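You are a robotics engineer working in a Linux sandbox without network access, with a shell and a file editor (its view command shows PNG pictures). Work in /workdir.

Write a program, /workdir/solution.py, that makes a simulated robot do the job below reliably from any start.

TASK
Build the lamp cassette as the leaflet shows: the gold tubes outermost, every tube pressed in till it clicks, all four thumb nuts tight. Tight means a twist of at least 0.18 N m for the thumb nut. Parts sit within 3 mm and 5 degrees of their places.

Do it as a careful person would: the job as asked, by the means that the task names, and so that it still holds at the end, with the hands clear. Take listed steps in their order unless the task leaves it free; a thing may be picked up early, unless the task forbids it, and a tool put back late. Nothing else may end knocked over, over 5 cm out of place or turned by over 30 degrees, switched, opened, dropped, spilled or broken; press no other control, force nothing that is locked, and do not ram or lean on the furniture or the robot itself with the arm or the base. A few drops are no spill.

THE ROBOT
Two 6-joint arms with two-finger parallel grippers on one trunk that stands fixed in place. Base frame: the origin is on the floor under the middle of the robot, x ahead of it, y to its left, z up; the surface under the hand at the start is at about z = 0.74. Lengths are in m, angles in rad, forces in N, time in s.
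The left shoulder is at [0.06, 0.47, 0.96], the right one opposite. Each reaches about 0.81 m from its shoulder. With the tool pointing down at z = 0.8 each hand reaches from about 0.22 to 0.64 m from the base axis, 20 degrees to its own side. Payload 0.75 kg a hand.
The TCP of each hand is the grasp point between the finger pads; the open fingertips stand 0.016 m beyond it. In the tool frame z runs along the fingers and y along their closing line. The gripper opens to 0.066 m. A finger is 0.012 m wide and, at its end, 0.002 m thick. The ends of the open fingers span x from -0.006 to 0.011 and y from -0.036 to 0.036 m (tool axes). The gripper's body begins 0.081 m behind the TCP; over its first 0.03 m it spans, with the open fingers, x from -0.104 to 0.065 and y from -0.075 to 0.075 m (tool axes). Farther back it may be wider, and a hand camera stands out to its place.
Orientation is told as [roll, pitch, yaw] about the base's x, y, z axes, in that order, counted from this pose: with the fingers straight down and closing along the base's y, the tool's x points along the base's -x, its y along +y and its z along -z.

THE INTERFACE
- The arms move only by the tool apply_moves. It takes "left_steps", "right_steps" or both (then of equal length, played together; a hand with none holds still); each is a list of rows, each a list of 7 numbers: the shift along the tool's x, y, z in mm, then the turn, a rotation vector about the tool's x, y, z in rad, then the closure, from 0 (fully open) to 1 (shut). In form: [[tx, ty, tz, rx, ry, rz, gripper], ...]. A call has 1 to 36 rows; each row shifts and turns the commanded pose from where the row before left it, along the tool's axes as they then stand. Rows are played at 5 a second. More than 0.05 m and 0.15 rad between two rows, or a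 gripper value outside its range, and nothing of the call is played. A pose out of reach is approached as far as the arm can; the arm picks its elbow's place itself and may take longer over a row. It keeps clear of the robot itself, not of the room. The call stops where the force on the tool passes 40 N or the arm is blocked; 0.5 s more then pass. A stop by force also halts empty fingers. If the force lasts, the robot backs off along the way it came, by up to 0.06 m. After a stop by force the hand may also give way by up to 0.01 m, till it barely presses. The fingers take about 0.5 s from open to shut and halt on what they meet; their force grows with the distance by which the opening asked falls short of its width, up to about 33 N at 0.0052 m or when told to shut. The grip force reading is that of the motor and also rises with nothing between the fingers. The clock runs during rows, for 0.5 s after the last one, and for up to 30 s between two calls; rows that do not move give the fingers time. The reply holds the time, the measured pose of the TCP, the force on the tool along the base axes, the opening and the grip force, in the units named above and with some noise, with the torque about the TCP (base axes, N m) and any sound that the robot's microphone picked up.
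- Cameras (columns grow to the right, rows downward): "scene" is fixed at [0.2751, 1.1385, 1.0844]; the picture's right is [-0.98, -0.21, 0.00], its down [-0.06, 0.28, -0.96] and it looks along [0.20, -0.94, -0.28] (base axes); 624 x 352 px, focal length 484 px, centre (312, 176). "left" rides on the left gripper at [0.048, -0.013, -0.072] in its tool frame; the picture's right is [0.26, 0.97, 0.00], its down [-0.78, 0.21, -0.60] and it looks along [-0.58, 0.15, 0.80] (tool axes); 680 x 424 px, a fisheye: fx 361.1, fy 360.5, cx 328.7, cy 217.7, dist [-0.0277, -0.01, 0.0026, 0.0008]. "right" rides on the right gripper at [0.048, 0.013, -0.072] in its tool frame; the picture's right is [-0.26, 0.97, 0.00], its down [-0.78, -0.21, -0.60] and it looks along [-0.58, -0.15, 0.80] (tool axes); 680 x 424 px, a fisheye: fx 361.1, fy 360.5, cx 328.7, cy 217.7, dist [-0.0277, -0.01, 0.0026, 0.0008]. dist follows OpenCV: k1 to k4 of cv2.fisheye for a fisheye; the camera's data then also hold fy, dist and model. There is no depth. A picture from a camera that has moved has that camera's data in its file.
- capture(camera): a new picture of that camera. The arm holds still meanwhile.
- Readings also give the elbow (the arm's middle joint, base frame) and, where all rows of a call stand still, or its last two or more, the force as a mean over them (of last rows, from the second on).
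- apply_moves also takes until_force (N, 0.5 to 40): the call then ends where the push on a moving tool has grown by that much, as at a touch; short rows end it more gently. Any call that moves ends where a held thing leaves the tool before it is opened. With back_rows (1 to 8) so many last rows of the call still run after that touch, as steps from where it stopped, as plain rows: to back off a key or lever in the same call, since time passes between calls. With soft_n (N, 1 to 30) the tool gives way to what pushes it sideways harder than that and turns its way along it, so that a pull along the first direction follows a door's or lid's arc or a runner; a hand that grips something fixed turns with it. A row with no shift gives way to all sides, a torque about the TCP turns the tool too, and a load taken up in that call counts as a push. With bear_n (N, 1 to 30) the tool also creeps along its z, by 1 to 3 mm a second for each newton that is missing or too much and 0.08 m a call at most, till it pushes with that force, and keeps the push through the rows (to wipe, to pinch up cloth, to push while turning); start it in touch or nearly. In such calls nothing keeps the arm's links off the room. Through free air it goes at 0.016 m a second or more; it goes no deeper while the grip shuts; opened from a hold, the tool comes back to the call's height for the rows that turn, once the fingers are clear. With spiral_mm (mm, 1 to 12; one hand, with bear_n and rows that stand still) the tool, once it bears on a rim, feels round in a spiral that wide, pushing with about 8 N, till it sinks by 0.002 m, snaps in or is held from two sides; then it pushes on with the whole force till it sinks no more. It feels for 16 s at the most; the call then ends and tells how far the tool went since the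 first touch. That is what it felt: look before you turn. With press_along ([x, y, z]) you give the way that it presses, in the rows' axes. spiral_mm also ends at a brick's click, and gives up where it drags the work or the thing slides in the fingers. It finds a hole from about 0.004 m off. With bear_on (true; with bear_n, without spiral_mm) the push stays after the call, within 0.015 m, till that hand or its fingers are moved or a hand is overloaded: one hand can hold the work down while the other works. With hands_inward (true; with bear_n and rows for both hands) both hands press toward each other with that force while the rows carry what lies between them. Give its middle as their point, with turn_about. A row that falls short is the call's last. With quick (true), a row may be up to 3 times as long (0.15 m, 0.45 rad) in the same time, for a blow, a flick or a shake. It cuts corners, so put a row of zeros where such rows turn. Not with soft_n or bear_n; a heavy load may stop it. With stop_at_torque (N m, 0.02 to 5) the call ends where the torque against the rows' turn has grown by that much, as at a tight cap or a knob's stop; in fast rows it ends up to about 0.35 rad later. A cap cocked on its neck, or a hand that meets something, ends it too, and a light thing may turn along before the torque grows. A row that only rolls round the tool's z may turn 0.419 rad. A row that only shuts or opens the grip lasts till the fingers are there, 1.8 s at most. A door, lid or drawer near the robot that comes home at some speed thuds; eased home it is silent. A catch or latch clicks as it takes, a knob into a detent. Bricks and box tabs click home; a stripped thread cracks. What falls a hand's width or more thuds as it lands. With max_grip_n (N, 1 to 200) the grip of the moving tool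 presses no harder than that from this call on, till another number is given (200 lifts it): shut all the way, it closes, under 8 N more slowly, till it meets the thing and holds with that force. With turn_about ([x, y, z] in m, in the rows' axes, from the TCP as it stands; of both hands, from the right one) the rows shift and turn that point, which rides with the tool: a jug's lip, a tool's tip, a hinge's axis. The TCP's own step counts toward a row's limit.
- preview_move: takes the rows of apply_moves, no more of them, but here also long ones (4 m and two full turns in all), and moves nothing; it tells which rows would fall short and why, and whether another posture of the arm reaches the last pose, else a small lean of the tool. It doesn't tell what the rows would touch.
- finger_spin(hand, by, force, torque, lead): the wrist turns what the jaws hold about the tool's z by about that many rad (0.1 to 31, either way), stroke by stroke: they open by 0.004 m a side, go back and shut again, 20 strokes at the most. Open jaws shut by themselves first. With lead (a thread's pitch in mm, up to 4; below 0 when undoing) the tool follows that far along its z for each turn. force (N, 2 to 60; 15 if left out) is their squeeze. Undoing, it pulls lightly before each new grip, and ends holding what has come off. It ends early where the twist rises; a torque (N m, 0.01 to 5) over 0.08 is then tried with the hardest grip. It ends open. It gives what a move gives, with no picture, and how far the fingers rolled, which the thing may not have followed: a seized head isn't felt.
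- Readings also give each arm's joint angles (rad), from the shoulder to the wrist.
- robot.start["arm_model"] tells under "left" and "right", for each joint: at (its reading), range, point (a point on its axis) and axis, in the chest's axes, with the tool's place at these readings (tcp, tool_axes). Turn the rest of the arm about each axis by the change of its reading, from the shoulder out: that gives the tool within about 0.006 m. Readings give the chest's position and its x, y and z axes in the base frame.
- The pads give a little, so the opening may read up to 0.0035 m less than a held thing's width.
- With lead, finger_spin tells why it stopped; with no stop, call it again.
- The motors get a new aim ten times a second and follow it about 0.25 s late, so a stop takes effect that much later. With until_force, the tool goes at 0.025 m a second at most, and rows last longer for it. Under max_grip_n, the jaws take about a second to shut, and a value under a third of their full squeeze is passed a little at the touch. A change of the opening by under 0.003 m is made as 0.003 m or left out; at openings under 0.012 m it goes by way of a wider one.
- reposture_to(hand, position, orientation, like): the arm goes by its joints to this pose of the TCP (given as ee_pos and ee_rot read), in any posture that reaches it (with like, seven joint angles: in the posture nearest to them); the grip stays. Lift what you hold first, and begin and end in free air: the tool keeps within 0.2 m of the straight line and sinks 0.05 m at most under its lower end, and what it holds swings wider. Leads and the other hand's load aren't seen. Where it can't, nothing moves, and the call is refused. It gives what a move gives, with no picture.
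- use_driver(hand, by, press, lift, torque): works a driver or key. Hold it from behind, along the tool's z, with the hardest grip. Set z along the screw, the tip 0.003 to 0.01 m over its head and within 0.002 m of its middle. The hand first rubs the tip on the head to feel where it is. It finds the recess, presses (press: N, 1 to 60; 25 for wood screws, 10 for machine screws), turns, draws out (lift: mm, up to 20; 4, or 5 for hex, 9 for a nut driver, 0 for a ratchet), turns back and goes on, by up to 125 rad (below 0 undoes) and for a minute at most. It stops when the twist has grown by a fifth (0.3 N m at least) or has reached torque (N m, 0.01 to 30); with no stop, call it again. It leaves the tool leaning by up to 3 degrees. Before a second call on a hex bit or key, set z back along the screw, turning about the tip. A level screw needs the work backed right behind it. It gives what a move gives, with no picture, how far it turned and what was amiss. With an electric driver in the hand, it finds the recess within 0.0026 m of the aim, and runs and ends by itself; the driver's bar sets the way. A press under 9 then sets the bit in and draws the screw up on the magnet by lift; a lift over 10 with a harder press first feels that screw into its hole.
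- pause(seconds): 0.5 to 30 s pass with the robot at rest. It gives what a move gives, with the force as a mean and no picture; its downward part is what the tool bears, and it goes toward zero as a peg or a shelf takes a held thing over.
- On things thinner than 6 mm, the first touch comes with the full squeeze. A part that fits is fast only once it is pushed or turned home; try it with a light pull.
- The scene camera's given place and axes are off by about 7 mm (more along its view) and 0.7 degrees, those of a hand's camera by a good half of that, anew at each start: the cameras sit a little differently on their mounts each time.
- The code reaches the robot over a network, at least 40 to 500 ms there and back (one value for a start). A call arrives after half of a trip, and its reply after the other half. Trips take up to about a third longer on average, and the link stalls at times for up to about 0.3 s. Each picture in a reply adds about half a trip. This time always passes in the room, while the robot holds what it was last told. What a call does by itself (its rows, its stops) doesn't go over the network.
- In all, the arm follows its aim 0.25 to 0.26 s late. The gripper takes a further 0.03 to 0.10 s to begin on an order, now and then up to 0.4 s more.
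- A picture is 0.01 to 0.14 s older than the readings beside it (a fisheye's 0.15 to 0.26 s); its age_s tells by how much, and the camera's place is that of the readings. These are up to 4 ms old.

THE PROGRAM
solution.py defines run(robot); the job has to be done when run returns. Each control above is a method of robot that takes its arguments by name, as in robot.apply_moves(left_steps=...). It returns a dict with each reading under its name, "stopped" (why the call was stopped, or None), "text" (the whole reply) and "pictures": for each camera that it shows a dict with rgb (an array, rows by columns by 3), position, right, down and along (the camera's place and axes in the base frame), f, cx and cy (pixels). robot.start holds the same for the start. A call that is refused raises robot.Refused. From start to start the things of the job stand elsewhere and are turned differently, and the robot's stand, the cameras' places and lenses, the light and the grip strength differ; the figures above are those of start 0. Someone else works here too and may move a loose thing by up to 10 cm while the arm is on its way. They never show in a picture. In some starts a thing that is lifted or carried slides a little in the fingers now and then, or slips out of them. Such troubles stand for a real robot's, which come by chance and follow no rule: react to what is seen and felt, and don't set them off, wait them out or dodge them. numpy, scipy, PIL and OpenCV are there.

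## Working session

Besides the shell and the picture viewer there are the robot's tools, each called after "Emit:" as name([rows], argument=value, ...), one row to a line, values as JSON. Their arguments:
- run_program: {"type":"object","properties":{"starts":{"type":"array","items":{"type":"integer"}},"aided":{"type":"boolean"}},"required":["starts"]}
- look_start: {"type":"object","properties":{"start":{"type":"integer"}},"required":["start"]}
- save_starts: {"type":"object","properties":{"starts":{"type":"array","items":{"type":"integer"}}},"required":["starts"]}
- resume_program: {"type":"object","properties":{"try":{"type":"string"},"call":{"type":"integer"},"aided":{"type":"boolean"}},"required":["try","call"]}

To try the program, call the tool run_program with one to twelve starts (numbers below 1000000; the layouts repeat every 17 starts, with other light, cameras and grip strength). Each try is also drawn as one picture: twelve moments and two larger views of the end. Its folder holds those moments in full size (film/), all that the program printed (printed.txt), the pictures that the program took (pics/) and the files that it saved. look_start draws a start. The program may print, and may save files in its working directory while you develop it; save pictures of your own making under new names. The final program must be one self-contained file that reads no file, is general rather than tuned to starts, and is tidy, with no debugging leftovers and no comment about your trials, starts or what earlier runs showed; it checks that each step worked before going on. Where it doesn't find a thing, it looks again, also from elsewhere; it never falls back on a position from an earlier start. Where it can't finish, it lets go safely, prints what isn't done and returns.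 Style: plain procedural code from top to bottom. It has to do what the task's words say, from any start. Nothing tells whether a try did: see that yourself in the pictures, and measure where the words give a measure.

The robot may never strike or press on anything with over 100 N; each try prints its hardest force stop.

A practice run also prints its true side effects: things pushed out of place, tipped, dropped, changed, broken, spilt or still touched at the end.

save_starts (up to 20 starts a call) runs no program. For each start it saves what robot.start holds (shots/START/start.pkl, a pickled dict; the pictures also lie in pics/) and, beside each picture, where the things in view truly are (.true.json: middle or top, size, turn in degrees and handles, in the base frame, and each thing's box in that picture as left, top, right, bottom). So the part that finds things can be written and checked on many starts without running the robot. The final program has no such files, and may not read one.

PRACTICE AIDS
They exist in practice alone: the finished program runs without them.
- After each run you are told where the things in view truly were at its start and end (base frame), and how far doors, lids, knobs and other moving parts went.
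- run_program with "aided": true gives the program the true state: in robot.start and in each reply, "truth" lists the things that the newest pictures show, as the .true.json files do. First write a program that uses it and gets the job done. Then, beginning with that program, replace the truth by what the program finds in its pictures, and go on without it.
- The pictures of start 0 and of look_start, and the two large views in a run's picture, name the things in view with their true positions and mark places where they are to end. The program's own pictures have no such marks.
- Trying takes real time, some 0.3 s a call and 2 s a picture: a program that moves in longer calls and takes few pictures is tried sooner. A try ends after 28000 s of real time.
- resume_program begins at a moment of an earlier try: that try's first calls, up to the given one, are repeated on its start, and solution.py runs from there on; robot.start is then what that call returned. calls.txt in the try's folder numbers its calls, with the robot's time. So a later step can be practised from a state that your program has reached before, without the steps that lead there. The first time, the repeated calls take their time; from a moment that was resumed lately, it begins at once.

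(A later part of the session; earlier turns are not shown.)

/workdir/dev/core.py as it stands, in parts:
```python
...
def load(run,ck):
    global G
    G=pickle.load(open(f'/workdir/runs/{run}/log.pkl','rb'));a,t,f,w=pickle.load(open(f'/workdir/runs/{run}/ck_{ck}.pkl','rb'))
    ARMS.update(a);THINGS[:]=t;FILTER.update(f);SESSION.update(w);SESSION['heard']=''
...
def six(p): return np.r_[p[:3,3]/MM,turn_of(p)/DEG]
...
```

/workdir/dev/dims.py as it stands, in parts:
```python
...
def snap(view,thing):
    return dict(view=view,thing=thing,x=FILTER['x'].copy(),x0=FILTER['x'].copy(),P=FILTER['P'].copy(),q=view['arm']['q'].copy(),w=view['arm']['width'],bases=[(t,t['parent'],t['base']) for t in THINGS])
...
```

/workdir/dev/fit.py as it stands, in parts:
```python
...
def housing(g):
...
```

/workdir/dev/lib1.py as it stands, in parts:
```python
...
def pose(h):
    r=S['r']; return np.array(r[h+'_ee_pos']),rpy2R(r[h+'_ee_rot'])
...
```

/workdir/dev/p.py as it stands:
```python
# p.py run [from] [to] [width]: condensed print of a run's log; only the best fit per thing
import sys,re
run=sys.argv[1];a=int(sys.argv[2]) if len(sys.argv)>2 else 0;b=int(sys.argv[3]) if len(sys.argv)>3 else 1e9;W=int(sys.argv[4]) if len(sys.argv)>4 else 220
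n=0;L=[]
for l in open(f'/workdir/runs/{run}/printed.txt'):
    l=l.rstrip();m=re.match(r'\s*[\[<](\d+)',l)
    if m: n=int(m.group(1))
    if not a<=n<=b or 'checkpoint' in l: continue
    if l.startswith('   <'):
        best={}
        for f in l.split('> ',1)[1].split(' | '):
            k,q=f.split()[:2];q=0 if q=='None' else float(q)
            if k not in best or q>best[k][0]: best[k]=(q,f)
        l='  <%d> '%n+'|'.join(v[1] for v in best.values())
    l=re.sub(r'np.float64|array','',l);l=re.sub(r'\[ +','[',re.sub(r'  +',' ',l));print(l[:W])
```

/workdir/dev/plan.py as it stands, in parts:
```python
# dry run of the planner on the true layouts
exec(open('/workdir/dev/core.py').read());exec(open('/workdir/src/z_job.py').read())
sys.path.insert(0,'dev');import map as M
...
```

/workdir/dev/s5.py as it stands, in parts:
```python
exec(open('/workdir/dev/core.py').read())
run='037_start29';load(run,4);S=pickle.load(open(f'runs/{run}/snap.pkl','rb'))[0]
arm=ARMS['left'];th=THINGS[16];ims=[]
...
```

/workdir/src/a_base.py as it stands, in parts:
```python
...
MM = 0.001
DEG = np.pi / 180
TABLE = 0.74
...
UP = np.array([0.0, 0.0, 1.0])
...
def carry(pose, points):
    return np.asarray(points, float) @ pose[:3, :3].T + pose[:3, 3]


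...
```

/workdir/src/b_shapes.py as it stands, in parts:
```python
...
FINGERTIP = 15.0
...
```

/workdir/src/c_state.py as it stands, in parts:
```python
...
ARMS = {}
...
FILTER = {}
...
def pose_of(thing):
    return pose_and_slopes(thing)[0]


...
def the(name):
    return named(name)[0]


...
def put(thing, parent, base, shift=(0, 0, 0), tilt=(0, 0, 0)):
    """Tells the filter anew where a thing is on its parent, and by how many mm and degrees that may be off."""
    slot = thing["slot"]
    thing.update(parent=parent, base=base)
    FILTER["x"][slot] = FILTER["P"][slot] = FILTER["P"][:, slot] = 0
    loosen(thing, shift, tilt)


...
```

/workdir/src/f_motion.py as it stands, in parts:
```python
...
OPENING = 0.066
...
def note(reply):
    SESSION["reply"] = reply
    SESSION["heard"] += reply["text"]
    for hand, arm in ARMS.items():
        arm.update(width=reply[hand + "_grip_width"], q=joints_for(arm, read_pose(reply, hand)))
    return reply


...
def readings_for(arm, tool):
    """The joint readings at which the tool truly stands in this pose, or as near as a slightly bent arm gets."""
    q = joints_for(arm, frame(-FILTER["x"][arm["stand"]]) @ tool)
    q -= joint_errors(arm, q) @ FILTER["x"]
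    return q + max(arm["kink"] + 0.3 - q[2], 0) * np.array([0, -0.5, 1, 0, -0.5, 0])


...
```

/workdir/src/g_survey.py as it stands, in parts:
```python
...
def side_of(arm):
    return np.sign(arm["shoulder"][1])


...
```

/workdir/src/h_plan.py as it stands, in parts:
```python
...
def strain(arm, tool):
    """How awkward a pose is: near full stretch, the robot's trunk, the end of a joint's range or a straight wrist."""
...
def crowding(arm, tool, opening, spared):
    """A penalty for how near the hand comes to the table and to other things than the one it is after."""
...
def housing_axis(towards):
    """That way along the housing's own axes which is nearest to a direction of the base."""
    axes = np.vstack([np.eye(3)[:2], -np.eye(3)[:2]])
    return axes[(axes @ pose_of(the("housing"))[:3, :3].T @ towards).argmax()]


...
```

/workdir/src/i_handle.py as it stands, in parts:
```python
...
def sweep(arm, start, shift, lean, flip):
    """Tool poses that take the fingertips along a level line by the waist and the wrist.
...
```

```bash
cd /workdir && python3 dev/p.py 040_start116 38 150 230; echo ......; python3 dev/p.py 040_start116 489 700 200 | head -90
```

```text
 <38> housing0 0.74 [-10. 3. -4.9]|guard2 0.88 [-4.8 0.2 -1.6]|cover5 0.94 [-5.5 4.6 -1.5]|nut7 None [0. 0. 0.]|nut9 0.67 [6.6 -15.2 16.9]|nut10 0.77 [6.4 3.9 21.3]
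[38 t=78] ===== bring_housing_near []
 <43> finger 0.87 [-0. 0. 0.]|nut9 0.99 [0.6 -2.5 -6.6]
 <47> finger 0.94 [-0. -0. 0.]|nut9 0.96 [0.3 -0.4 0.2]
 <55> nut9 0.91 [-0.8 -0.3 -0. ]
[55 t=107] take nut9 True width 25.0 in hand [-0.23 -0.24 0.19 0.03 0.31 -0.02]
 <59> nut9 0.99 [0.2 -0. 0.7]
[64 t=119] sink from dz [-2.5 -3.8 -5.2 -5.3 -5.4] dxy [0.6 0.5 0.5] to
 <68> nut9 0.97 [1.8 -1.6 0.3]
 <72> finger 0.63 [0. 0. 0.]|nut10 0.99 [-0.2 1.4 -1.7]
 <76> finger 0.70 [0. 0. 0.]|nut10 0.95 [0.6 -0. 1.1]
 <82> nut10 0.90 [-0.1 -0.4 0.7]
[82 t=144] take nut10 True width 24.7 in hand [-0.11 -0.34 0.82 0.05 -0.34 -0. ]
 <86> nut10 0.97 [-0. 0.1 0.7]
[91 t=156] sink from dz [-1.3 -3. -4.5 -4.7 -4.6] dxy [0.3 0.2 0.9] to
 <95> nut10 0.98 [0.2 0.2 -0.4]
 <99> housing0 0.80 [-2.3 3.8 5.4]
[103 t=179] stroke left True [-6.9, 8.0, 0.8] tips z 52.6 lean 22
 <108> housing0 0.11 [-9.7 5.5 -10.6]
[108 t=185] forget housing0
 <111> cradle1 0.81 [-3.1 -4. 1.1]|guard2 0.90 [0.1 0.5 -0.8]|cover3 0.94 [0.7 -0.4 0.1]|cover5 0.96 [1.3 1.7 0.3]|nut7 1.00 [-0.2 -0.4 0. ]|nut8 0.99 [-0.1 -0.2 0.1]|nut9 1.00 [1.7 2.1 0.2]|nut10 1.00 [1.1 -0.2 0. ]|housing0 0.57
[111 t=193] shove [-0.12 -0. -0. ] -> False true False
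 <114> cradle1 0.83 [-0.4 -0.1 0.2]|guard2 0.88 [0.3 0.2 0.5]|cover3 0.94 [0.4 -0.1 0.1]|cover5 0.96 [0.2 0.2 0.1]|nut7 1.00 [-0.1 -0.1 0. ]|nut8 0.97 [-0. -0.1 0. ]|nut9 0.99 [-0.1 0. -0.1]|nut10 1.00 [-0.1 0. -0. ]|housing0 0.93
 <118> housing0 0.82 [-1.8 0.9 -1.6]
[122 t=217] stroke left True [3.4, -3.1, 2.1] tips z 53.4 lean 26
 <126> housing0 0.60 [-4.4 -8. 1.1]|cradle1 0.81 [-1.1 -3. 1.3]|guard2 0.89 [0.3 -0.3 -2. ]|cover3 0.95 [0.5 -0.2 -0.2]|cover5 0.96 [0. 0.2 0.1]|nut7 1.00 [-0. -0.1 -0. ]|nut8 0.98 [-0. -0.1 0. ]|nut9 1.00 [-0. -0. -0.1]|nut10 1.0
[126 t=224] shove [-0.09 -0. -0. ] -> (([387.29, 78.35]), (-0.19708336350266065)) true ([0.468, 0.087, 0.771], 3.0, 0)
[126 t=224] ===== sort_tubes []
 <129> cradle1 0.90 [-0.7 0.6 0.2]|cover3 1.00 [-0.7 0.1 0.4]|nut7 0.95 [0.2 0.1 -0.1]|nut8 0.94 [0. -0.1 -0.1]|nut9 1.00 [-0.1 0.1 0. ]|nut10 1.00 [0. 0.2 0. ]
[129 t=230] sort_tubes ['ruby', 'gold', 'ruby', 'ruby', 'gold', 'ruby']
[129 t=230] ===== install ['ruby', 'housing0']
[129 t=230] plan_part cost 0.3 left ruby16 lean 5 width 11 shift None
 <133> finger 0.99 [0. 0. 0.]|cradle1 0.98 [-4.5 -3.4 1.1]|ruby16 0.97 [-0.2 -0. 0. ]
 <137> finger 1.00 [0. 0. 0.]|cradle1 0.96 [0.4 -0.2 0.3]|ruby16 0.92 [-0.1 0. 0. ]
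 <143> ruby16 0.90 [-0. 0. -0.2]
[143 t=251] take ruby16 True width 10.5 in hand [-0.13 0.04 -0.14 0. 0. 0.27]
 <147> ruby16 0.89 [-1.7 -0.2 3.5]|housing0 0.31 [2.8 2.5 -1.2]
[147 t=260] forget housing0
[147 t=260] inspect_seat False
[147 t=260] place ruby16 False False
......
 <489> housing0 0.85 [-3.6 0.4 0.1]|guard2 0.92 [0.3 0.5 -1.3]
[489 t=771] place guard2 True (([-0.02, -0.34, 0.05, 0. , 0. ]), ([0.479, -0.06, 0.793], -175.0, 0))
[489 t=771] ===== install ['cover', 'studs4']
[489 t=771] plan_part cost 21.0 left cover3 lean 30 width 52 shift [0. 0.17 0. ]
 <494> finger 0.92 [-0. -0. 0.]|cover3 0.89 [-0.9 13.5 0. ]
 <498> finger 0.94 [0. -0. 0.]|cover3 0.83 [-4.2 -1.6 4.6]
[506 t=800] settle True miss 2.08
 [508 t=805 apply_moves] stopped in row 7 (left hand): the held thing left the tool; the commanded pose is now the measured one
[510 t=806] forget cover3
[510 t=806] take cover3 False width 0.0 in hand
 <513> cradle1 0.19 [0. 4.1 1.3]|nut7 0.99 [3.5 17.8 5.3]|nut8 0.99 [-1.3 -0.5 -2. ]|nut10 1.00 [10.9 -3.7 1.3]|cover3 1.00 [4.9 -0.5 -4.7]
[513 t=814] plan_part cost 22.4 left cover3 lean 35 width 52 shift [0. 0.17 0. ]
 <517> finger 0.84 [-0. 0. -0.]|cover3 0.87 [-5. -11.9 2.7]
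 <523> finger 0.89 [0. -0. 0.]|cover3 0.77 [-3.6 -3.6 6.1]
[531 t=847] settle True miss 1.75
 <535> cover3 0.58 [-2.1 0.5 0.7]
[535 t=852] take cover3 True width 51.3 in hand [-0.69 0.19 2.6 -2.01 2.93 -0.65]
 <540> housing0 0.69 [-4.2 4.2 -2.7]
[544 t=875] stroke right True [5.9, -23.1, 4.8] tips z 23.4 lean 27
 <549> housing0 0.71 [-11.5 -0.8 6.2]
[553 t=892] stroke right True [-2.3, -27.7, 4.5] tips z 20.7 lean 28
 <558> housing0 0.73 [-11.5 -0.8 5.6]
[562 t=908] stroke right True [-5.4, -24.8, 5.2] tips z 19.6 lean 25
 <567> housing0 0.70 [-3.8 -0.2 1.8]
 <570> housing0 0.80 [-2. 1. 0.2]|cradle1 0.66 [6.3 14.7 11.3]|cover5 1.00 [-4.5 -1.2 -0.2]
[570 t=921] shove [0. 0.17 0. ] -> (([467.08, 97.8 ]), (3.4975099515467836)) true ([0.468, 0.099, 0.771], 3.0, 0)
 <575> cover3 0.78 [0.6 -0.3 -3.6]|housing0 0.73 [-12.9 -2.1 -0.4]|studs4 0.56 [0.1 -0.4 0.1]
[575 t=933] inspect_seat True err [22.82 5.36 36.68 0.83 2.92 0.81]
 <579> cover3 0.75 [0.5 -0.2 -3.2]|housing0 0.77 [0.4 -1.4 -1.8]|studs4 0.67 [-0.1 -0.2 0. ]
[579 t=938] inspect_seat True err [34.73 2.61 34.7 0.26 0.84 -0.14]
 <585> cover3 0.76 [0.5 -0.2 -2.9]|housing0 0.56 [1.8 1.1 -2.4]
[585 t=945] forget housing0
[585 t=945] inspect_seat False
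[585 t=945] place cover3 False False
 <589> cradle1 0.49 [4. 7.8 6.3]|cover5 0.99 [0.2 0.2 0.1]
 <595> cover5 1.00 [-2.7 -1.3 -3.9]
 <598> cover5 1.00 [0.3 0.3 0.4]
 <601> cover5 0.99 [-0. 0.7 0.5]
 <604> cradle1 0.47 [3.7 15.7 -3.1]
 <607> cover5 0.95 [-0.5 1.4 1.1]|nut9 0.72 [0.4 0.3 3.3]|nut10 0.63 [1.3 -17.1 13.7]
 <616> cover5 0.99 [-1. -2.1 -2.1]
 <622> cradle1 0.47 [-1.3 5.5 -9.8]|cover5 1.00 [0.2 1.8 1.9]
 <625> cradle1 0.39 [1.4 -10.9 -4.7]|cover5 0.98 [0.3 0.7 0.8]|nut7 0.65 [-2.5 4.6 -11.9]|nut8 None [0. 0. 0.]|nut9 0.79 [-10.6 11.9 -16.7]|nut10 0.72 [4.6 -2.4 25.5]
 <634> cover5 0.97 [-1.6 -0.6 -6.7]
 <640> cover5 0.91 [-0.5 1.8 2.2]
 <643> nut9 0.71 [-14.5 -0.6 -4.3]|nut10 0.69 [3.4 8.2 14.5]
 <649> cover5 0.98 [-6.5 1.1 -11.2]
 <652> cover5 0.99 [1.2 -0.6 -0.1]
 <655> cover5 0.98 [0.7 0.1 0.3]
The lamp cassette isn't finished: the housing is nowhere to be seen
 <666> cover3 0.63 [-1.6 -0.3 2.6]
[672 t=1094] sink from dz [-2.1 -3.6 -5.5 -6.2 -7.4 -8.5] dxy [1.1 1.6 2.2] to
 <676> cover3 0.79 [9.6 2.4 2.7]
calls 678 pictures 142 real 1412 cpu 96
```

View /workdir/runs/040_start116/film.png

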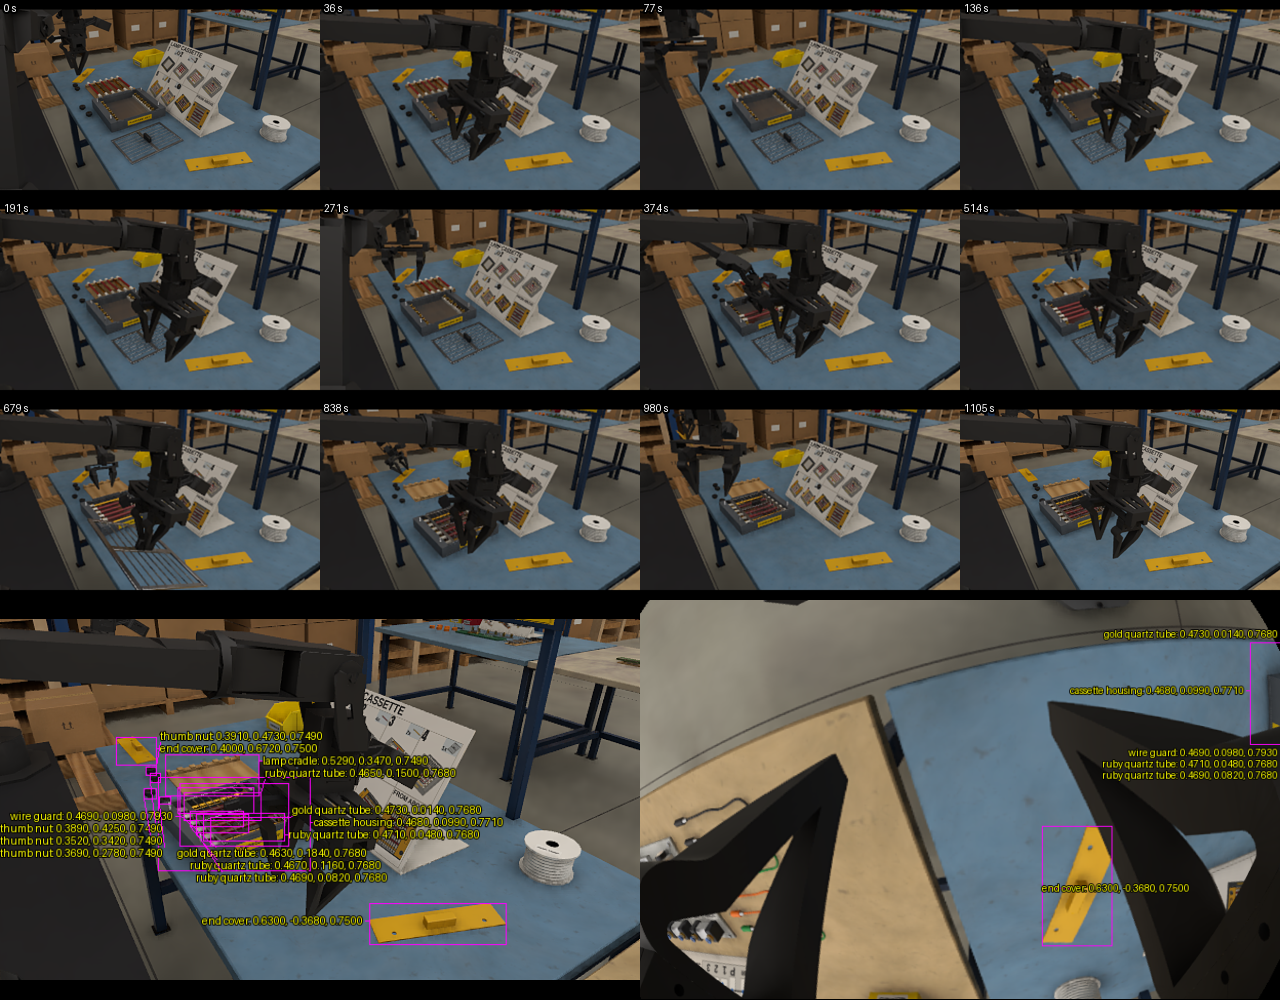

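```bash
cd /workdir && grep -h -E "stroke|shove" runs/040_start{103,105,106,112,113,114,117}/printed.txt | sed 's/np.float64//g; s/array//g' | cut -c1-150
```

```text
[73 t=128] stroke left True [12.4, 1.8, 9.3] tips z 52.2 lean 21
[82 t=145] stroke left True [0.0, 0.5, 3.1] tips z 45.3 lean 31
[86 t=152] shove [0.   0.13 0.  ] -> (([421.02,  94.8 ]), (86.09153852877513)) true ([0.432, 0.1, 0.771], -93.0, 0)
[94 t=167] stroke left True [15.4, 0.4, -2.9] tips z 35.2 lean 26
[98 t=174] shove [0.   0.02 0.  ] -> (([401.51,  95.6 ]), (86.31931007239534)) true ([0.412, 0.101, 0.771], -93.0, 0)
[397 t=558] stroke left True [1.4, 23.6, 5.2] tips z 21.3 lean 27
[406 t=576] stroke left True [-6.4, 21.0, 4.8] tips z 22.7 lean 25
[410 t=583] shove [-0.1 -0.  -0. ] -> (([397.21,  -6.64]), (87.30833351149573)) true ([0.409, -0.003, 0.771], -92.0, 0)
[732 t=1004] stroke right True [3.3, -35.3, 6.4] tips z 18.0 lean 25
[741 t=1019] stroke right True [-0.5, -23.2, 4.7] tips z 15.6 lean 24
[750 t=1037] shove [0.12 0.   0.  ] -> (([403.72, 101.81]), (87.0407881570196)) true ([0.413, 0.108, 0.771], -92.0, 0)
[1058 t=1501] stroke left True [1.8, 22.8, 5.0] tips z 22.5 lean 27
[1067 t=1514] stroke left True [-0.8, 25.1, 5.0] tips z 22.0 lean 25
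[1072 t=1526] shove [-0.1 -0.  -0. ] -> (([398.04,  -0.25]), (86.79348715298833)) true ([0.409, 0.003, 0.771], -93.0, 0)
[47 t=83] stroke left True [12.4, 2.8, 2.0] tips z 44.4 lean 29
[56 t=97] stroke left True [14.4, 5.0, -2.5] tips z 35.4 lean 27
[60 t=104] shove [0.   0.11 0.  ] -> (([363.44, 104.98]), (90.60351219960822)) true ([0.358, 0.1, 0.771], -90.0, 0)
[358 t=434] stroke left False [0.1, 1.2, -1.7] tips z 27.5 lean 3
[367 t=446] stroke left False [2.4, -0.5, 0.4] tips z 26.6 lean 4
[376 t=457] stroke left False [2.6, -1.2, -0.3] tips z 25.9 lean 4
[385 t=476] stroke left True [-4.3, 21.8, 6.1] tips z 20.7 lean 27
[389 t=484] shove [-0.06 -0.   -0.  ] -> (([365.58,  43.76]), (90.73505324369282)) true ([0.359, 0.037, 0.771], -90.0, 0)
[47 t=83] stroke left True [2.7, -1.6, 2.2] tips z 42.7 lean 35
[55 t=95] shove [0.  0.1 0. ] -> (([476.38, 158.88]), (81.20164017921132)) true ([0.473, 0.154, 0.771], 81.0, 0)
[63 t=109] stroke left True [2.1, -1.5, 2.8] tips z 41.6 lean 33
[67 t=114] shove [0.   0.07 0.  ] -> (([433.64, 163.43]), (81.67507179432235)) true ([0.442, 0.158, 0.771], 82.0, 0)
[75 t=128] stroke left True [13.9, 1.8, 6.0] tips z 40.4 lean 27
[79 t=134] shove [0.   0.03 0.  ] -> (([411.45, 166.55]), (81.33727876498104)) true ([0.42, 0.161, 0.771], 81.0, 0)
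[375 t=460] stroke left True [1.6, 24.8, 5.0] tips z 25.0 lean 25
[384 t=472] stroke left True [2.6, 18.7, 4.6] tips z 26.0 lean 25
[388 t=481] shove [-0.09 -0.   -0.  ] -> (([401.4 ,  79.98]), (82.78663818283471)) true ([0.408, 0.071, 0.771], 82.0, 0)
[1239 t=1511] stroke left True [-2.7, 26.0, 6.4] tips z 21.5 lean 26
[1247 t=1524] shove [-0.06 -0.   -0.  ] -> (([395.78,  27.82]), (84.04087533929818)) true ([0.4, 0.019, 0.771], 83.0, 0)
[47 t=88] stroke left True [11.6, 9.4, 4.2] tips z 47.4 lean 29
[56 t=101] stroke left True [16.9, 0.6, -3.8] tips z 34.3 lean 25
[60 t=108] shove [0.   0.08 0.  ] -> (([400.88,  89.67]), (90.32950525180937)) true ([0.4, 0.095, 0.771], -89.0, 0)
[348 t=440] stroke left True [-3.2, 25.4, 5.5] tips z 20.1 lean 27
[356 t=456] shove [-0.06 -0.   -0.  ] -> (([402.25,  32.08]), (91.50776400863981)) true ([0.402, 0.036, 0.771], -88.0, 0)
[672 t=829] stroke right True [-3.2, -21.6, 6.1] tips z 19.3 lean 30
[681 t=842] stroke right True [2.2, -19.3, 6.0] tips z 19.6 lean 25
[685 t=848] shove [0.09 0.   0.  ] -> (([402.03, 114.43]), (90.430046376065)) true ([0.4, 0.118, 0.771], -89.0, 0)
[999 t=1332] stroke left True [1.3, 20.6, 5.1] tips z 22.0 lean 28
[1009 t=1352] stroke left True [1.5, 18.0, 5.9] tips z 24.1 lean 27
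[1014 t=1362] shove [-0.12 -0.   -0.  ] -> (([397.74,   1.18]), (91.90545797141901)) true ([0.395, 0.006, 0.771], -88.0, 0)
[47 t=81] stroke left True [-3.4, 5.7, 2.1] tips z 55.1 lean 24
[55 t=93] shove [0.12 0.   0.  ] -> (([470.39,  48.82]), (162.0462672602784)) true ([0.474, 0.042, 0.771], -18.0, 0)
[63 t=108] stroke left True [-6.7, 9.4, 2.3] tips z 49.8 lean 30
[71 t=120] shove [0.11 0.   0.  ] -> (([453.82,  53.57]), (163.58444006992192)) true ([0.457, 0.048, 0.771], -17.0, 0)
[79 t=136] stroke left True [-4.5, 7.2, 2.4] tips z 48.9 lean 29
[83 t=141] shove [0.09 0.   0.  ] -> (([437.21,  57.65]), (164.59451678448704)) true ([0.439, 0.053, 0.771], -15.0, 0)
[91 t=157] stroke left True [-0.5, 0.7, 3.5] tips z 50.0 lean 33
[95 t=163] shove [0.08 0.   0.  ] -> (([415.31,  63.18]), (166.59696061552182)) true ([0.417, 0.059, 0.771], -13.0, 0)
[103 t=179] stroke left True [1.0, -0.3, 2.9] tips z 51.8 lean 30
[107 t=185] shove [0.06 0.   0.  ] -> (([402.66,  66.24]), (167.5743097971653)) true ([0.405, 0.062, 0.771], -12.0, 0)
[115 t=202] stroke left True [-1.1, 2.8, 1.7] tips z 49.7 lean 29
[119 t=208] shove [0.04 0.   0.  ] -> (([390.31,  69.12]), (168.57615325779585)) true ([0.392, 0.065, 0.771], -11.0, 0)
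[127 t=223] stroke left True [-3.0, 5.1, 3.6] tips z 49.1 lean 28
[131 t=229] shove [0.03 0.   0.  ] -> (([374.86,  72.42]), (169.15308131852854)) true ([0.383, 0.067, 0.771], -11.0, 0)
[517 t=671] stroke left True [2.9, 26.9, 4.4] tips z 22.1 lean 25
[526 t=683] stroke left True [-4.2, 25.0, 5.2] tips z 21.8 lean 24
[530 t=691] shove [0.   0.06 0.  ] -> (([373.69,  17.91]), (170.31865084725692)) true ([0.373, 0.012, 0.771], -10.0, 0)
[590 t=770] stroke right False [-0.4, 0.3, -1.3] tips z 25.9 lean 11
[599 t=781] stroke right False [-0.5, -0.3, -0.6] tips z 26.6 lean 11
[608 t=792] stroke right False [-6.9, -8.0, -0.4] tips z 25.1 lean 10
[617 t=803] stroke right False [0.5, 1.1, -0.7] tips z 25.7 lean 14
[626 t=814] stroke right False [-0.6, -0.2, -0.8] tips z 26.6 lean 14
[635 t=825] stroke right False [-5.2, -6.5, -0.1] tips z 25.3 lean 13
[639 t=830] shove [-0.   -0.06 -0.  ] -> (([378.69,  55.51]), (172.6252967655912)) true ([0.387, 0.052, 0.771], -8.0, 0)
[1176 t=1473] stroke left True [2.2, 21.3, 6.2] tips z 22.7 lean 27
[1181 t=1483] shove [0.   0.07 0.  ] -> (([367.7 , -12.65]), (174.30654874631048)) true ([0.376, -0.016, 0.771], -6.0, 0)
[47 t=96] stroke left True [7.3, 10.1, 3.5] tips z 44.6 lean 29
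[56 t=112] stroke left True [20.2, 1.5, 3.2] tips z 37.5 lean 26
[60 t=119] shove [0.   0.12 0.  ] -> (([403.78, 156.4 ]), (100.71532059629419)) true ([0.41, 0.151, 0.771], -80.0, 0)
[411 t=586] stroke left False [0.8, -0.9, -0.6] tips z 27.6 lean 4
[420 t=599] stroke left False [0.6, 0.3, -0.4] tips z 26.9 lean 5
[429 t=612] stroke left False [0.4, 0.3, 0.6] tips z 27.0 lean 4
[438 t=625] stroke left False [1.0, -0.1, 0.0] tips z 27.0 lean 5
[447 t=639] stroke left False [-4.1, 3.4, -0.2] tips z 29.0 lean 3
[456 t=652] stroke left False [-3.6, 2.5, -1.1] tips z 26.5 lean 5
[460 t=659] shove [-0.14 -0.   -0.  ] -> (([412.8 , 127.22]), (98.39114782778783)) true ([0.42, 0.12, 0.771], -82.0, 0)
[468 t=674] stroke left False [-6.7, 3.0, 1.3] tips z 27.5 lean 4
[477 t=687] stroke left False [-5.1, 3.1, -1.1] tips z 27.4 lean 4
[486 t=701] stroke left False [-5.7, 4.1, 0.4] tips z 27.6 lean 3
[495 t=715] stroke left False [-3.8, 2.6, -0.3] tips z 27.4 lean 3
[504 t=728] stroke left False [-4.3, 2.8, -1.1] tips z 28.0 lean 3
[513 t=742] stroke left False [1.4, -1.9, -0.8] tips z 28.5 lean 9
[517 t=749] shove [-0.1 -0.  -0. ] -> (([429.36,  62.1 ]), (95.16158491110625)) true ([0.437, 0.053, 0.771], -85.0, 0)
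[525 t=765] stroke left True [-2.3, 22.4, 7.3] tips z 21.4 lean 17
[529 t=772] shove [-0.04 -0.   -0.  ] -> (([434.74,  25.69]), (95.46630699959569)) true ([0.442, 0.016, 0.771], -85.0, 0)
[865 t=1266] stroke right True [6.6, -25.1, 5.7] tips z 23.2 lean 28
[874 t=1283] stroke right True [5.8, -27.2, 5.4] tips z 20.3 lean 29
[883 t=1303] stroke right True [4.2, -19.1, 4.6] tips z 19.2 lean 25
[892 t=1317] stroke right True [8.0, -13.3, 3.1] tips z 17.6 lean 25
[900 t=1330] shove [0.14 0.   0.  ] -> (([423.9 , 156.09]), (94.53344993866679)) true ([0.432, 0.15, 0.771], -86.0, 0)
[1248 t=1928] stroke left True [-5.4, 23.9, 6.7] tips z 20.6 lean 27
[1257 t=1950] stroke left True [1.6, 20.9, 5.9] tips z 23.1 lean 29
[1266 t=1966] stroke left True [1.1, 17.9, 5.6] tips z 22.0 lean 31
[1271 t=1977] shove [-0.23 -0.   -0.  ] -> (([437.4 , -57.34]), (96.45995804696327)) true ([0.443, -0.063, 0.771], -84.0, 0)
[47 t=90] stroke left True [-20.4, 3.5, 4.2] tips z 24.6 lean 22
[51 t=97] shove [0.03 0.   0.  ] -> (([358.09, 152.63]), (-2.4128862469112278)) true ([0.355, 0.149, 0.771], 178.0, 0)
[340 t=479] stroke left True [-6.9, 23.5, 5.8] tips z 22.8 lean 27
[349 t=498] stroke left False [-0.2, -1.3, -1.1] tips z 27.3 lean 7
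[358 t=511] stroke left False [-0.7, 4.5, 1.6] tips z 26.9 lean 7
[367 t=523] stroke left False [3.0, -2.2, 0.2] tips z 26.3 lean 7
[376 t=536] stroke left False [-1.7, 2.5, 0.2] tips z 26.7 lean 7
[385 t=549] stroke left False [-2.1, 2.3, -0.4] tips z 27.7 lean 8
[389 t=555] shove [-0.   -0.15 -0.  ] -> (([363.62,  56.99]), (-2.3584294281167653)) true ([0.357, 0.05, 0.771], 177.0, 0)
[397 t=573] stroke left True [-4.4, 23.4, 4.4] tips z 19.6 lean 27
[401 t=580] shove [-0.   -0.06 -0.  ] -> (([359.57,   0.74]), (-2.2732569919404777)) true ([0.356, -0.002, 0.771], 178.0, 0)
[731 t=971] stroke right False [-0.4, 0.0, -1.3] tips z 27.3 lean 9
[740 t=984] stroke right False [-3.3, -2.5, -1.1] tips z 27.6 lean 10
[748 t=996] shove [0.   0.03 0.  ] -> (([363.98,  17.46]), (-1.1484065680133984)) true ([0.36, 0.015, 0.771], 179.0, 0)
[839 t=1152] stroke right False [-3.0, -2.6, -1.1] tips z 26.3 lean 13
[848 t=1167] stroke right False [-4.6, -4.6, -0.4] tips z 26.5 lean 13
[857 t=1182] stroke right False [2.1, 2.5, -2.0] tips z 24.4 lean 16
[866 t=1195] stroke right True [2.2, -17.5, 5.0] tips z 20.1 lean 22
[870 t=1202] shove [0.  0.1 0. ] -> (([376.82, 114.52]), (0.4934271821933253)) true ([0.372, 0.114, 0.771], -179.0, 0)
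[926 t=1285] stroke left True [-4.6, 23.5, 6.0] tips z 22.4 lean 28
[935 t=1304] stroke left False [1.0, -1.0, -2.3] tips z 25.0 lean 14
[943 t=1315] shove [-0.   -0.09 -0.  ] -> (([377.53,  32.2 ]), (2.0079377664567)) true ([0.376, 0.032, 0.771], -177.0, 0)
```

```bash
cd /workdir && cat > dev/s1.py <<'EOF'
exec(open('/workdir/dev/core.py').read())
run,ck,hand=sys.argv[1],sys.argv[2],sys.argv[3]
load(run,ck);arm=ARMS[hand];housing=the('housing')
if len(sys.argv)>4:
    S,a,t=pickle.load(open(f'runs/{run}/snap.pkl','rb'));i=max(k for k in S if k<=int(sys.argv[4]));p=S[i]['T'][0][1];put(housing,None,p)
way=housing_axis([0,-side_of(arm),0]);pose=pose_of(housing);print(six(pose))
touch = -way * (np.abs(way) @ housing["shape"]["high"] + 6 * MM) + 28 * MM * UP
for lean in (5,10,15,20,25,30):
    for flip in (1,-1):
        tools=sweep(arm,carry(pose,touch),pose[:3,:3]@way*0.066,lean*DEG,flip)
        print(lean,flip,'%.1f %.1f %.1f'%(strain(arm,tools[0]),strain(arm,tools[-1]),crowding(arm,tools[0],OPENING,housing)),readings_for(arm,tools[0]),readings_for(arm,tools[-1]),'x.ahead %.2f'%(tools[0][:3,0]@pose[:3,:3]@way))
print(arm['limits'].T)
EOF
python3 dev/s1.py 040_start105 10 left; python3 dev/s1.py 040_start113 12 right; python3 - <<'EOF'
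import pickle
G=pickle.load(open('/workdir/runs/040_start105/log.pkl','rb'))
for i in (357,358,385): print(i,G[i][2][0],[[round(v,3) for v in r] for r in list(G[i][2][1].values())[0]][:5],len(list(G[i][2][1].values())[0]));print(G[i][1]['text'][:600])
EOF
```

```text
[362.91 105.68 739.47  -0.04  -0.08  91.05]
5 1 0.0 1.1 0.0 [-0.62  0.46  1.93 -0.15  0.79  0.98] [-0.75  0.46  1.93 -0.16  0.57  0.87] x.ahead -1.00
5 -1 0.5 1.7 0.0 [-0.62  0.46  1.93 -0.15  0.79 -2.16] [-0.75  0.46  1.93 -0.16  0.57 -2.27] x.ahead 1.00
10 1 0.0 2.9 0.0 [-0.58  0.44  1.99 -0.27  0.72  1.11] [-0.72  0.45  1.99 -0.31  0.5   1.04] x.ahead -0.99
10 -1 0.4 3.3 0.0 [-0.58  0.44  1.99 -0.27  0.72 -2.03] [-0.72  0.45  1.99 -0.31  0.5  -2.1 ] x.ahead 0.99
15 1 0.2 4.8 0.0 [-0.54  0.42  2.03 -0.41  0.66  1.27] [-0.68  0.44  2.03 -0.51  0.44  1.26] x.ahead -0.98
15 -1 0.4 5.1 0.0 [-0.54  0.42  2.03 -0.41  0.66 -1.87] [-0.68  0.44  2.03 -0.51  0.44 -1.88] x.ahead 0.98
20 1 0.5 6.3 0.0 [-0.49  0.41  2.08 -0.58  0.62  1.46] [-0.65  0.43  2.08 -0.77  0.4   1.53] x.ahead -0.95
20 -1 0.6 6.3 0.0 [-0.49  0.41  2.08 -0.58  0.62 -1.68] [-0.65  0.43  2.08 -0.77  0.4  -1.61] x.ahead 0.95
25 1 0.7 6.6 0.0 [-0.44  0.41  2.11 -0.77  0.61  1.67] [-0.61  0.43  2.11 -1.05  0.4   1.84] x.ahead -0.92
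25 -1 0.7 6.4 0.0 [-0.44  0.41  2.11 -0.77  0.61 -1.47] [-0.61  0.43  2.11 -1.05  0.4  -1.3 ] x.ahead 0.92
30 1 0.7 5.6 0.0 [-0.4   0.42  2.15 -0.96  0.62  1.89] [-0.58  0.44  2.15 -1.31  0.43  2.13] x.ahead -0.88
30 -1 0.5 5.2 0.0 [-0.4   0.42  2.15 -0.96  0.62 -1.25] [-0.58  0.44  2.15 -1.31  0.43 -1.02] x.ahead 0.88
[[-3.05 -1.82  0.03 -3.05 -1.83 -3.05]
 [ 3.05  1.22  3.11  3.05  2.2   3.05]]
[377.61  70.83 739.88   0.09  -0.07 168.9 ]
5 1 0.0 0.0 15.1 [ 0.94  0.83  1.2   0.    1.17 -0.46] [ 0.99  0.84  1.2   0.01  0.87 -0.42] x.ahead -1.00
5 -1 1.1 1.4 10.1 [0.94 0.83 1.2  0.   1.17 2.68] [0.99 0.84 1.2  0.01 0.87 2.72] x.ahead 1.00
10 1 0.0 0.0 4.3 [ 0.93  0.77  1.31  0.05  1.04 -0.5 ] [ 0.98  0.79  1.31  0.06  0.73 -0.47] x.ahead -1.00
10 -1 1.1 1.1 0.6 [0.93 0.77 1.31 0.05 1.04 2.64] [0.98 0.79 1.31 0.06 0.73 2.67] x.ahead 1.00
15 1 0.0 0.9 0.0 [ 0.91  0.73  1.41  0.11  0.91 -0.56] [ 0.97  0.76  1.41  0.14  0.59 -0.56] x.ahead -0.99
15 -1 1.0 1.8 0.0 [0.91 0.73 1.41 0.11 0.91 2.59] [0.97 0.76 1.41 0.14 0.59 2.59] x.ahead 0.99
20 1 0.0 4.2 0.0 [ 0.89  0.69  1.5   0.2   0.79 -0.64] [ 0.96  0.73  1.5   0.27  0.45 -0.69] x.ahead -0.98
20 -1 0.9 5.0 0.0 [0.89 0.69 1.5  0.2  0.79 2.51] [0.96 0.73 1.5  0.27 0.45 2.45] x.ahead 0.98
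25 1 0.0 9.6 0.0 [ 0.87  0.66  1.59  0.31  0.68 -0.75] [ 0.95  0.71  1.59  0.49  0.33 -0.92] x.ahead -0.95
25 -1 0.7 10.1 0.0 [0.87 0.66 1.59 0.31 0.68 2.39] [0.95 0.71 1.59 0.49 0.33 2.22] x.ahead 0.95
30 1 0.9 15.0 0.0 [ 0.85  0.63  1.66  0.46  0.59 -0.9 ] [ 0.93  0.7   1.66  0.94  0.24 -1.38] x.ahead -0.92
30 -1 1.4 15.1 0.0 [0.85 0.63 1.66 0.46 0.59 2.24] [0.93 0.7  1.66 0.94 0.24 1.76] x.ahead 0.92
[[-3.05 -1.82  0.03 -3.05 -1.83 -3.05]
 [ 3.05  1.22  3.11  3.05  2.2   3.05]]
357 apply_moves [[-3.041, 0.928, -2.309, -0.0, -0.0, 0.002, 0.045], [-5.283, -0.518, 0.1, 0.001, -0.001, 0.001, 0.045], [-5.293, -0.606, 0.112, 0.001, -0.001, 0.001, 0.045], [0.0, 0.0, 0.0, 0.0, 0.0, 0.0, 0.045]] 4
time: 432.1
left_ee_pos: [0.3585, 0.2343, 0.7843]
left_ee_rot: [-0.106, -0.052, -1.471]
left_ft_force: [-12.3, 14.7, 5.8]
left_torque: [-0.31, -0.51, 0.31]
left_grip_width: 0.063
left_finger_force: 0.0
left_joint angles: [0.613, 0.456, 0.0, 1.941, 0.15, 0.799, -0.97]
left_elbow: [0.212, 0.3631, 1.2032]
right_ee_pos: [0.2863, -0.4698, 1.0187]
right_ee_rot: [0.037, 0.22, -0.087]
right_ft_force: [6.5, 0.4, -2.7]
right_torque: [-0.01, -0.18, -0.07]
right_grip_width: 0.0115
right_finger_force: 32.8
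right_joint angles: [-0.04, -0.281, 0.0, 2.025, 0.047, 1.618, 0.047]
right_elbow: [0.0339, -0.4688, 1
358 apply_moves [[-4.884, -0.881, 0.096, -0.006, -0.009, 0.005, 0.045], [-4.881, -0.911, 0.112, -0.006, -0.009, 0.005, 0.045], [-4.878, -0.941, 0.129, -0.006, -0.009, 0.005, 0.045], [-4.875, -0.972, 0.144, -0.006, -0.01, 0.005, 0.045], [-4.871, -1.002, 0.16, -0.006, -0.01, 0.005, 0.045]] 18
time: 434.2
left_ee_pos: [0.3619, 0.2259, 0.7855]
left_ee_rot: [-0.077, -0.07, -1.49]
left_ft_force: [0.1, 1.2, -1.7]
left_torque: [-0.18, -0.26, 0.05]
left_grip_width: 0.0634
left_finger_force: 0.1
left_joint angles: [0.627, 0.456, 0.0, 1.936, 0.147, 0.771, -0.972]
left_elbow: [0.2101, 0.361, 1.2032]
right_ee_pos: [0.286, -0.47, 1.0189]
right_ee_rot: [0.037, 0.22, -0.087]
right_ft_force: [-0.9, 0.2, -3.0]
right_torque: [0.07, 0.11, -0.02]
right_grip_width: 0.0115
right_finger_force: 33.0
right_joint angles: [-0.04, -0.283, 0.0, 2.025, 0.045, 1.618, 0.047]
right_elbow: [0.0339, -0.4688, 1.2651
385 apply_moves [[3.935, 1.311, 1.364, 0.001, 0.006, 0.001, 0.045], [3.913, 1.35, 1.376, 0.001, 0.006, 0.001, 0.045], [3.892, 1.389, 1.387, 0.001, 0.006, 0.001, 0.045], [3.869, 1.428, 1.398, 0.001, 0.006, 0.001, 0.045], [3.604, 0.454, 1.869, 0.008, 0.005, 0.004, 0.045]] 17
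time: 475.5
left_ee_pos: [0.365, 0.1833, 0.777]
left_ee_rot: [-0.035, 0.489, 1.63]
left_ft_force: [-4.3, 21.8, 6.1]
left_torque: [0.12, 0.23, -0.42]
left_grip_width: 0.0634
left_finger_force: 0.1
left_joint angles: [0.585, 0.454, 0.0, 2.103, 0.998, 0.436, 1.332]
left_elbow: [0.2149, 0.3678, 1.2028]
right_ee_pos: [0.2865, -0.4701, 1.0184]
right_ee_rot: [0.035, 0.222, -0.087]
right_ft_force: [0.0, -0.8, -2.3]
right_torque: [0.01, -0.02, 0.01]
right_grip_width: 0.0115
right_finger_force: 32.5
right_joint angles: [-0.04, -0.279, 0.0, 2.025, 0.045, 1.618, 0.047]
right_elbow: [0.0339, -0.4688, 1.265
```

```bash
cd /workdir && cat > dev/s2.py <<'EOF'
exec(open('/workdir/dev/core.py').read())
run,ck,hand=sys.argv[1],sys.argv[2],sys.argv[3]
load(run,ck);arm=ARMS[hand];np.set_printoptions(precision=3)
S,a,t=pickle.load(open(f'runs/{run}/snap.pkl','rb'))
for n in map(int,sys.argv[4:]):
    i=max(k for k in S if k<=n);FILTER['x']=S[i]['x'].copy();print('housing',six(S[i]['T'][0][1]).round(0))
    for j in range(n-3,n+2):
        r=G[j][1]
        if 'left_ee_pos' not in r: continue
        note(r);p=pose_of(arm)
        rows=np.array(G[j][2][1].get(hand+'_steps',[[0]*7]))
        print(j,G[j][2][0],'q',arm['q'],'tips',(carry(p,FINGERTIP*MM*UP)-[0,0,TABLE]).round(4)*1000,'z',p[:3,2].round(2),'y',p[:3,1].round(2),r[hand+'_ft_force'],rows.sum(0)[:6].round(2))
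EOF
python3 dev/s2.py 040_start106 2 left 47 63 75; python3 dev/s2.py 040_start113 2 left 47 91;python3 dev/s2.py 040_start105 2 left 47 56
```

```text
housing [504. 150. 740.  -0.   0.  80.]
44 apply_moves q [-0.613  0.752  1.343 -0.226  1.277 -0.322] tips [408.8 169.3  42.6] z [-0.29 -0.03 -0.96] y [ 0.19  0.98 -0.08] [-11.8, 9.1, 4.0] [-16.39  -0.85  19.75  -0.03  -0.01   0.02]
45 reposture_to q [-0.609  0.784  1.35  -0.24   1.222 -0.312] tips [411.6 167.1  24.1] z [-0.29 -0.04 -0.96] y [ 0.18  0.98 -0.1 ] [3.3, -2.7, 2.4] [0 0 0 0 0 0]
46 apply_moves q [-0.611  0.758  1.405 -0.242  1.192 -0.311] tips [403.7 171.6  23.3] z [-0.28 -0.04 -0.96] y [ 0.17  0.98 -0.1 ] [16.9, -9.3, -5.2] [ 10.81  -6.35 -14.36   0.01  -0.03   0.01]
47 apply_moves q [-0.728  0.778  1.405 -0.245  1.524 -0.476] tips [312.8 177.2  42.7] z [-0.54  0.19 -0.82] y [0.2  0.98 0.1 ] [2.7, -1.6, 2.2] [ 82.83 -11.34  37.18  -0.19   0.37  -0.08]
48 apply_moves q [-0.717  0.803  1.366 -0.238  1.541 -0.473] tips [321.6 177.2  40. ] z [-0.54  0.19 -0.82] y [0.2  0.98 0.1 ] [-12.6, 9.5, 1.7] [-12.64   2.46  -7.04   0.    -0.01   0.01]
housing [476. 158. 740.  -0.  -0.  81.]
60 apply_moves q [-0.637  0.693  1.464 -0.238  1.236 -0.346] tips [382.1 175.7  42.6] z [-0.31 -0.01 -0.95] y [ 0.17  0.98 -0.07] [-11.1, 7.0, 2.7] [-19.47   2.61  22.07  -0.03  -0.     0.02]
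61 reposture_to q [-0.632  0.726  1.47  -0.262  1.18  -0.339] tips [384.4 172.3  24.8] z [-0.31 -0.04 -0.95] y [ 0.15  0.98 -0.09] [2.9, -2.2, 4.6] [0 0 0 0 0 0]
62 apply_moves q [-0.639  0.701  1.522 -0.265  1.152 -0.338] tips [375.3 175.5  24.6] z [-0.31 -0.04 -0.95] y [ 0.15  0.98 -0.09] [15.4, -9.4, -5.2] [ 11.68  -6.03 -11.98   0.01  -0.03   0.01]
63 apply_moves q [-0.754  0.715  1.522 -0.267  1.433 -0.502] tips [294.1 178.3  41.6] z [-0.52  0.17 -0.84] y [0.17 0.98 0.09] [2.1, -1.5, 2.8] [75.25 -9.49 34.07 -0.18  0.31 -0.08]
64 apply_moves q [-0.742  0.739  1.484 -0.258  1.452 -0.5  ] tips [303.1 178.3  39.6] z [-0.52  0.17 -0.84] y [0.17 0.98 0.1 ] [-11.0, 9.6, 2.2] [-13.05   0.77  -8.51   0.    -0.01  -0.  ]
housing [434. 163. 740.   0.   0.  82.]
72 apply_moves q [-0.676  0.686  1.499 -0.242  1.287 -0.399] tips [341.5 177.4  42.6] z [-0.38  0.04 -0.92] y [ 0.16  0.99 -0.02] [-10.0, 7.5, 4.1] [-24.53   3.73  20.6   -0.03  -0.     0.02]
73 reposture_to q [-0.667  0.709  1.522 -0.264  1.222 -0.383] tips [342.6 176.8  25.2] z [-0.37  0.01 -0.93] y [ 0.14  0.99 -0.05] [2.5, -3.2, 4.4] [0 0 0 0 0 0]
74 apply_moves q [-0.674  0.687  1.57  -0.268  1.195 -0.383] tips [333.3 180.2  24. ] z [-0.37  0.01 -0.93] y [ 0.15  0.99 -0.05] [14.1, -8.8, -5.8] [ 12.39  -5.51 -10.26   0.01  -0.03   0.01]
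75 apply_moves q [-0.717  0.672  1.563 -0.261  1.317 -0.477] tips [306.1 180.6  40.4] z [-0.44  0.09 -0.89] y [0.13 0.99 0.03] [13.9, 1.8, 6.0] [39.93 -7.66 15.74 -0.09  0.15 -0.03]
76 apply_moves q [-0.711  0.702  1.522 -0.254  1.336 -0.474] tips [313.4 179.   36.8] z [-0.45  0.1  -0.89] y [0.13 0.99 0.04] [-11.5, 8.3, 2.0] [-24.22   7.46 -12.2    0.02  -0.04  -0.03]
housing [483.  42. 740.  -0.  -0. 161.]
44 apply_moves q [-0.804  0.853  1.094 -0.149  1.246 -0.449] tips [404.8  70.6  47.3] z [-0.13 -0.03 -0.99] y [ 0.32  0.94 -0.07] [-12.9, 13.7, 1.8] [-13.12   0.14  21.    -0.02  -0.01   0.01]
45 reposture_to q [-0.8    0.879  1.104 -0.168  1.199 -0.437] tips [405.5  67.8  30.9] z [-0.14 -0.05 -0.99] y [ 0.32  0.94 -0.09] [3.0, -4.7, 3.0] [0 0 0 0 0 0]
46 apply_moves q [-0.804  0.856  1.161 -0.171  1.163 -0.431] tips [398.6  71.6  27.7] z [-0.14 -0.05 -0.99] y [ 0.32  0.94 -0.09] [22.3, -19.7, -9.7] [  9.24  -7.03 -18.98   0.01  -0.03   0.01]
47 apply_moves q [-0.915  0.824  1.189 -0.185  1.508 -0.583] tips [303.2  93.1  55.1] z [-0.36  0.21 -0.91] y [0.32 0.94 0.09] [-3.4, 5.7, 2.1] [92.2  -8.44 21.13 -0.2   0.34 -0.05]
48 apply_moves q [-0.904  0.855  1.139 -0.182  1.539 -0.58 ] tips [310.5  92.4  52.9] z [-0.36  0.22 -0.91] y [0.32 0.94 0.1 ] [-13.0, 14.9, 1.7] [-11.07   1.59  -4.47  -0.    -0.    -0.  ]
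housing [438.  58. 740.   0.  -0. 164.]
88 apply_moves q [-0.808  0.84   1.15  -0.262  1.364 -0.459] tips [357.7  81.5  48.6] z [-0.32  0.01 -0.95] y [ 0.28  0.96 -0.09] [-11.9, 13.4, 2.4] [-20.35   6.5   24.92  -0.03  -0.     0.01]
89 reposture_to q [-0.805  0.866  1.155 -0.274  1.316 -0.447] tips [360.3  78.5  32.5] z [-0.31 -0.01 -0.95] y [ 0.27  0.96 -0.1 ] [2.5, -4.4, 4.1] [0 0 0 0 0 0]
90 apply_moves q [-0.811  0.834  1.223 -0.28   1.281 -0.446] tips [350.9  83.3  31.4] z [-0.32 -0.02 -0.95] y [ 0.27  0.96 -0.1 ] [15.8, -15.1, -4.7] [ 13.09  -6.09 -13.79   0.01  -0.02   0.01]
91 apply_moves q [-0.935  0.84   1.232 -0.287  1.566 -0.623] tips [262.3  97.2  50. ] z [-0.49  0.24 -0.84] y [0.29 0.95 0.1 ] [-0.5, 0.7, 3.5] [83.32 -8.74 38.13 -0.21  0.31 -0.09]
92 apply_moves q [-0.923  0.875  1.175 -0.279  1.596 -0.622] tips [271.8  95.6  46.8] z [-0.49  0.24 -0.84] y [0.29 0.95 0.11] [-11.7, 13.5, 2.5] [-13.54   1.09  -6.52  -0.    -0.01   0.01]
housing [467. 106. 740.   0.   0.  91.]
44 apply_moves q [-0.722  0.778  1.312 -0.363  1.261 -0.594] tips [371.  107.3  41.4] z [-0.34 -0.09 -0.94] y [ 0.01  1.   -0.1 ] [-13.3, 10.1, 3.3] [-20.01   1.82  14.59  -0.02  -0.01   0.02]
45 reposture_to q [-0.714  0.805  1.324 -0.385  1.204 -0.579] tips [374.1 105.5  24.2] z [-0.33 -0.11 -0.94] y [-0.01  0.99 -0.12] [3.6, -3.7, 4.1] [0 0 0 0 0 0]
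46 apply_moves q [-0.728  0.785  1.365 -0.385  1.185 -0.586] tips [364.2 106.3  23.7] z [-0.33 -0.11 -0.94] y [-0.01  0.99 -0.11] [16.9, -12.0, -5.0] [ 14.07  -7.26 -13.21   0.02  -0.02   0.01]
47 apply_moves q [-0.843  0.775  1.36  -0.38   1.413 -0.822] tips [290.  103.6  44.4] z [-0.48  0.07 -0.87] y [-0.05  0.99  0.11] [12.4, 2.8, 2.0] [89.34 -5.38 43.22 -0.23  0.23 -0.09]
48 apply_moves q [-0.828  0.796  1.325 -0.371  1.437 -0.816] tips [298.8 105.8  43.1] z [-0.49  0.08 -0.87] y [-0.04  0.99  0.11] [-12.8, 12.5, 4.0] [-30.95   6.47 -18.95   0.03  -0.04  -0.05]
housing [398. 105. 740.   0.   0.  90.]
53 apply_moves q [-0.818  0.696  1.483 -0.381  1.234 -0.652] tips [303.8 107.7  42.6] z [-0.39 -0.02 -0.92] y [ 0.03  1.   -0.04] [-9.9, 10.0, 4.2] [-27.81   0.96  18.63  -0.02  -0.02   0.04]
54 reposture_to q [-0.812  0.724  1.501 -0.405  1.169 -0.643] tips [305.6 105.4  24.4] z [-0.38 -0.05 -0.92] y [ 0.    1.   -0.06] [3.7, -4.5, 3.7] [0 0 0 0 0 0]
55 apply_moves q [-0.824  0.706  1.543 -0.412  1.147 -0.643] tips [295.5 107.7  23.1] z [-0.39 -0.05 -0.92] y [ 0.    1.   -0.06] [15.0, -12.3, -6.5] [ 14.18  -5.5  -10.31   0.02  -0.02   0.01]
56 apply_moves q [-0.887  0.695  1.537 -0.4    1.254 -0.758] tips [260.6 107.1  35.4] z [-0.45  0.04 -0.89] y [-0.    1.    0.05] [14.4, 5.0, -2.5] [52.58 -4.93 22.73 -0.12  0.12 -0.04]
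57 apply_moves q [-0.869  0.718  1.508 -0.393  1.27  -0.751] tips [269.6 109.   31.9] z [-0.45  0.04 -0.89] y [-0.01  1.    0.05] [-10.7, 11.7, 2.8] [-32.91   8.51  -9.71   0.01  -0.03  -0.02]
```

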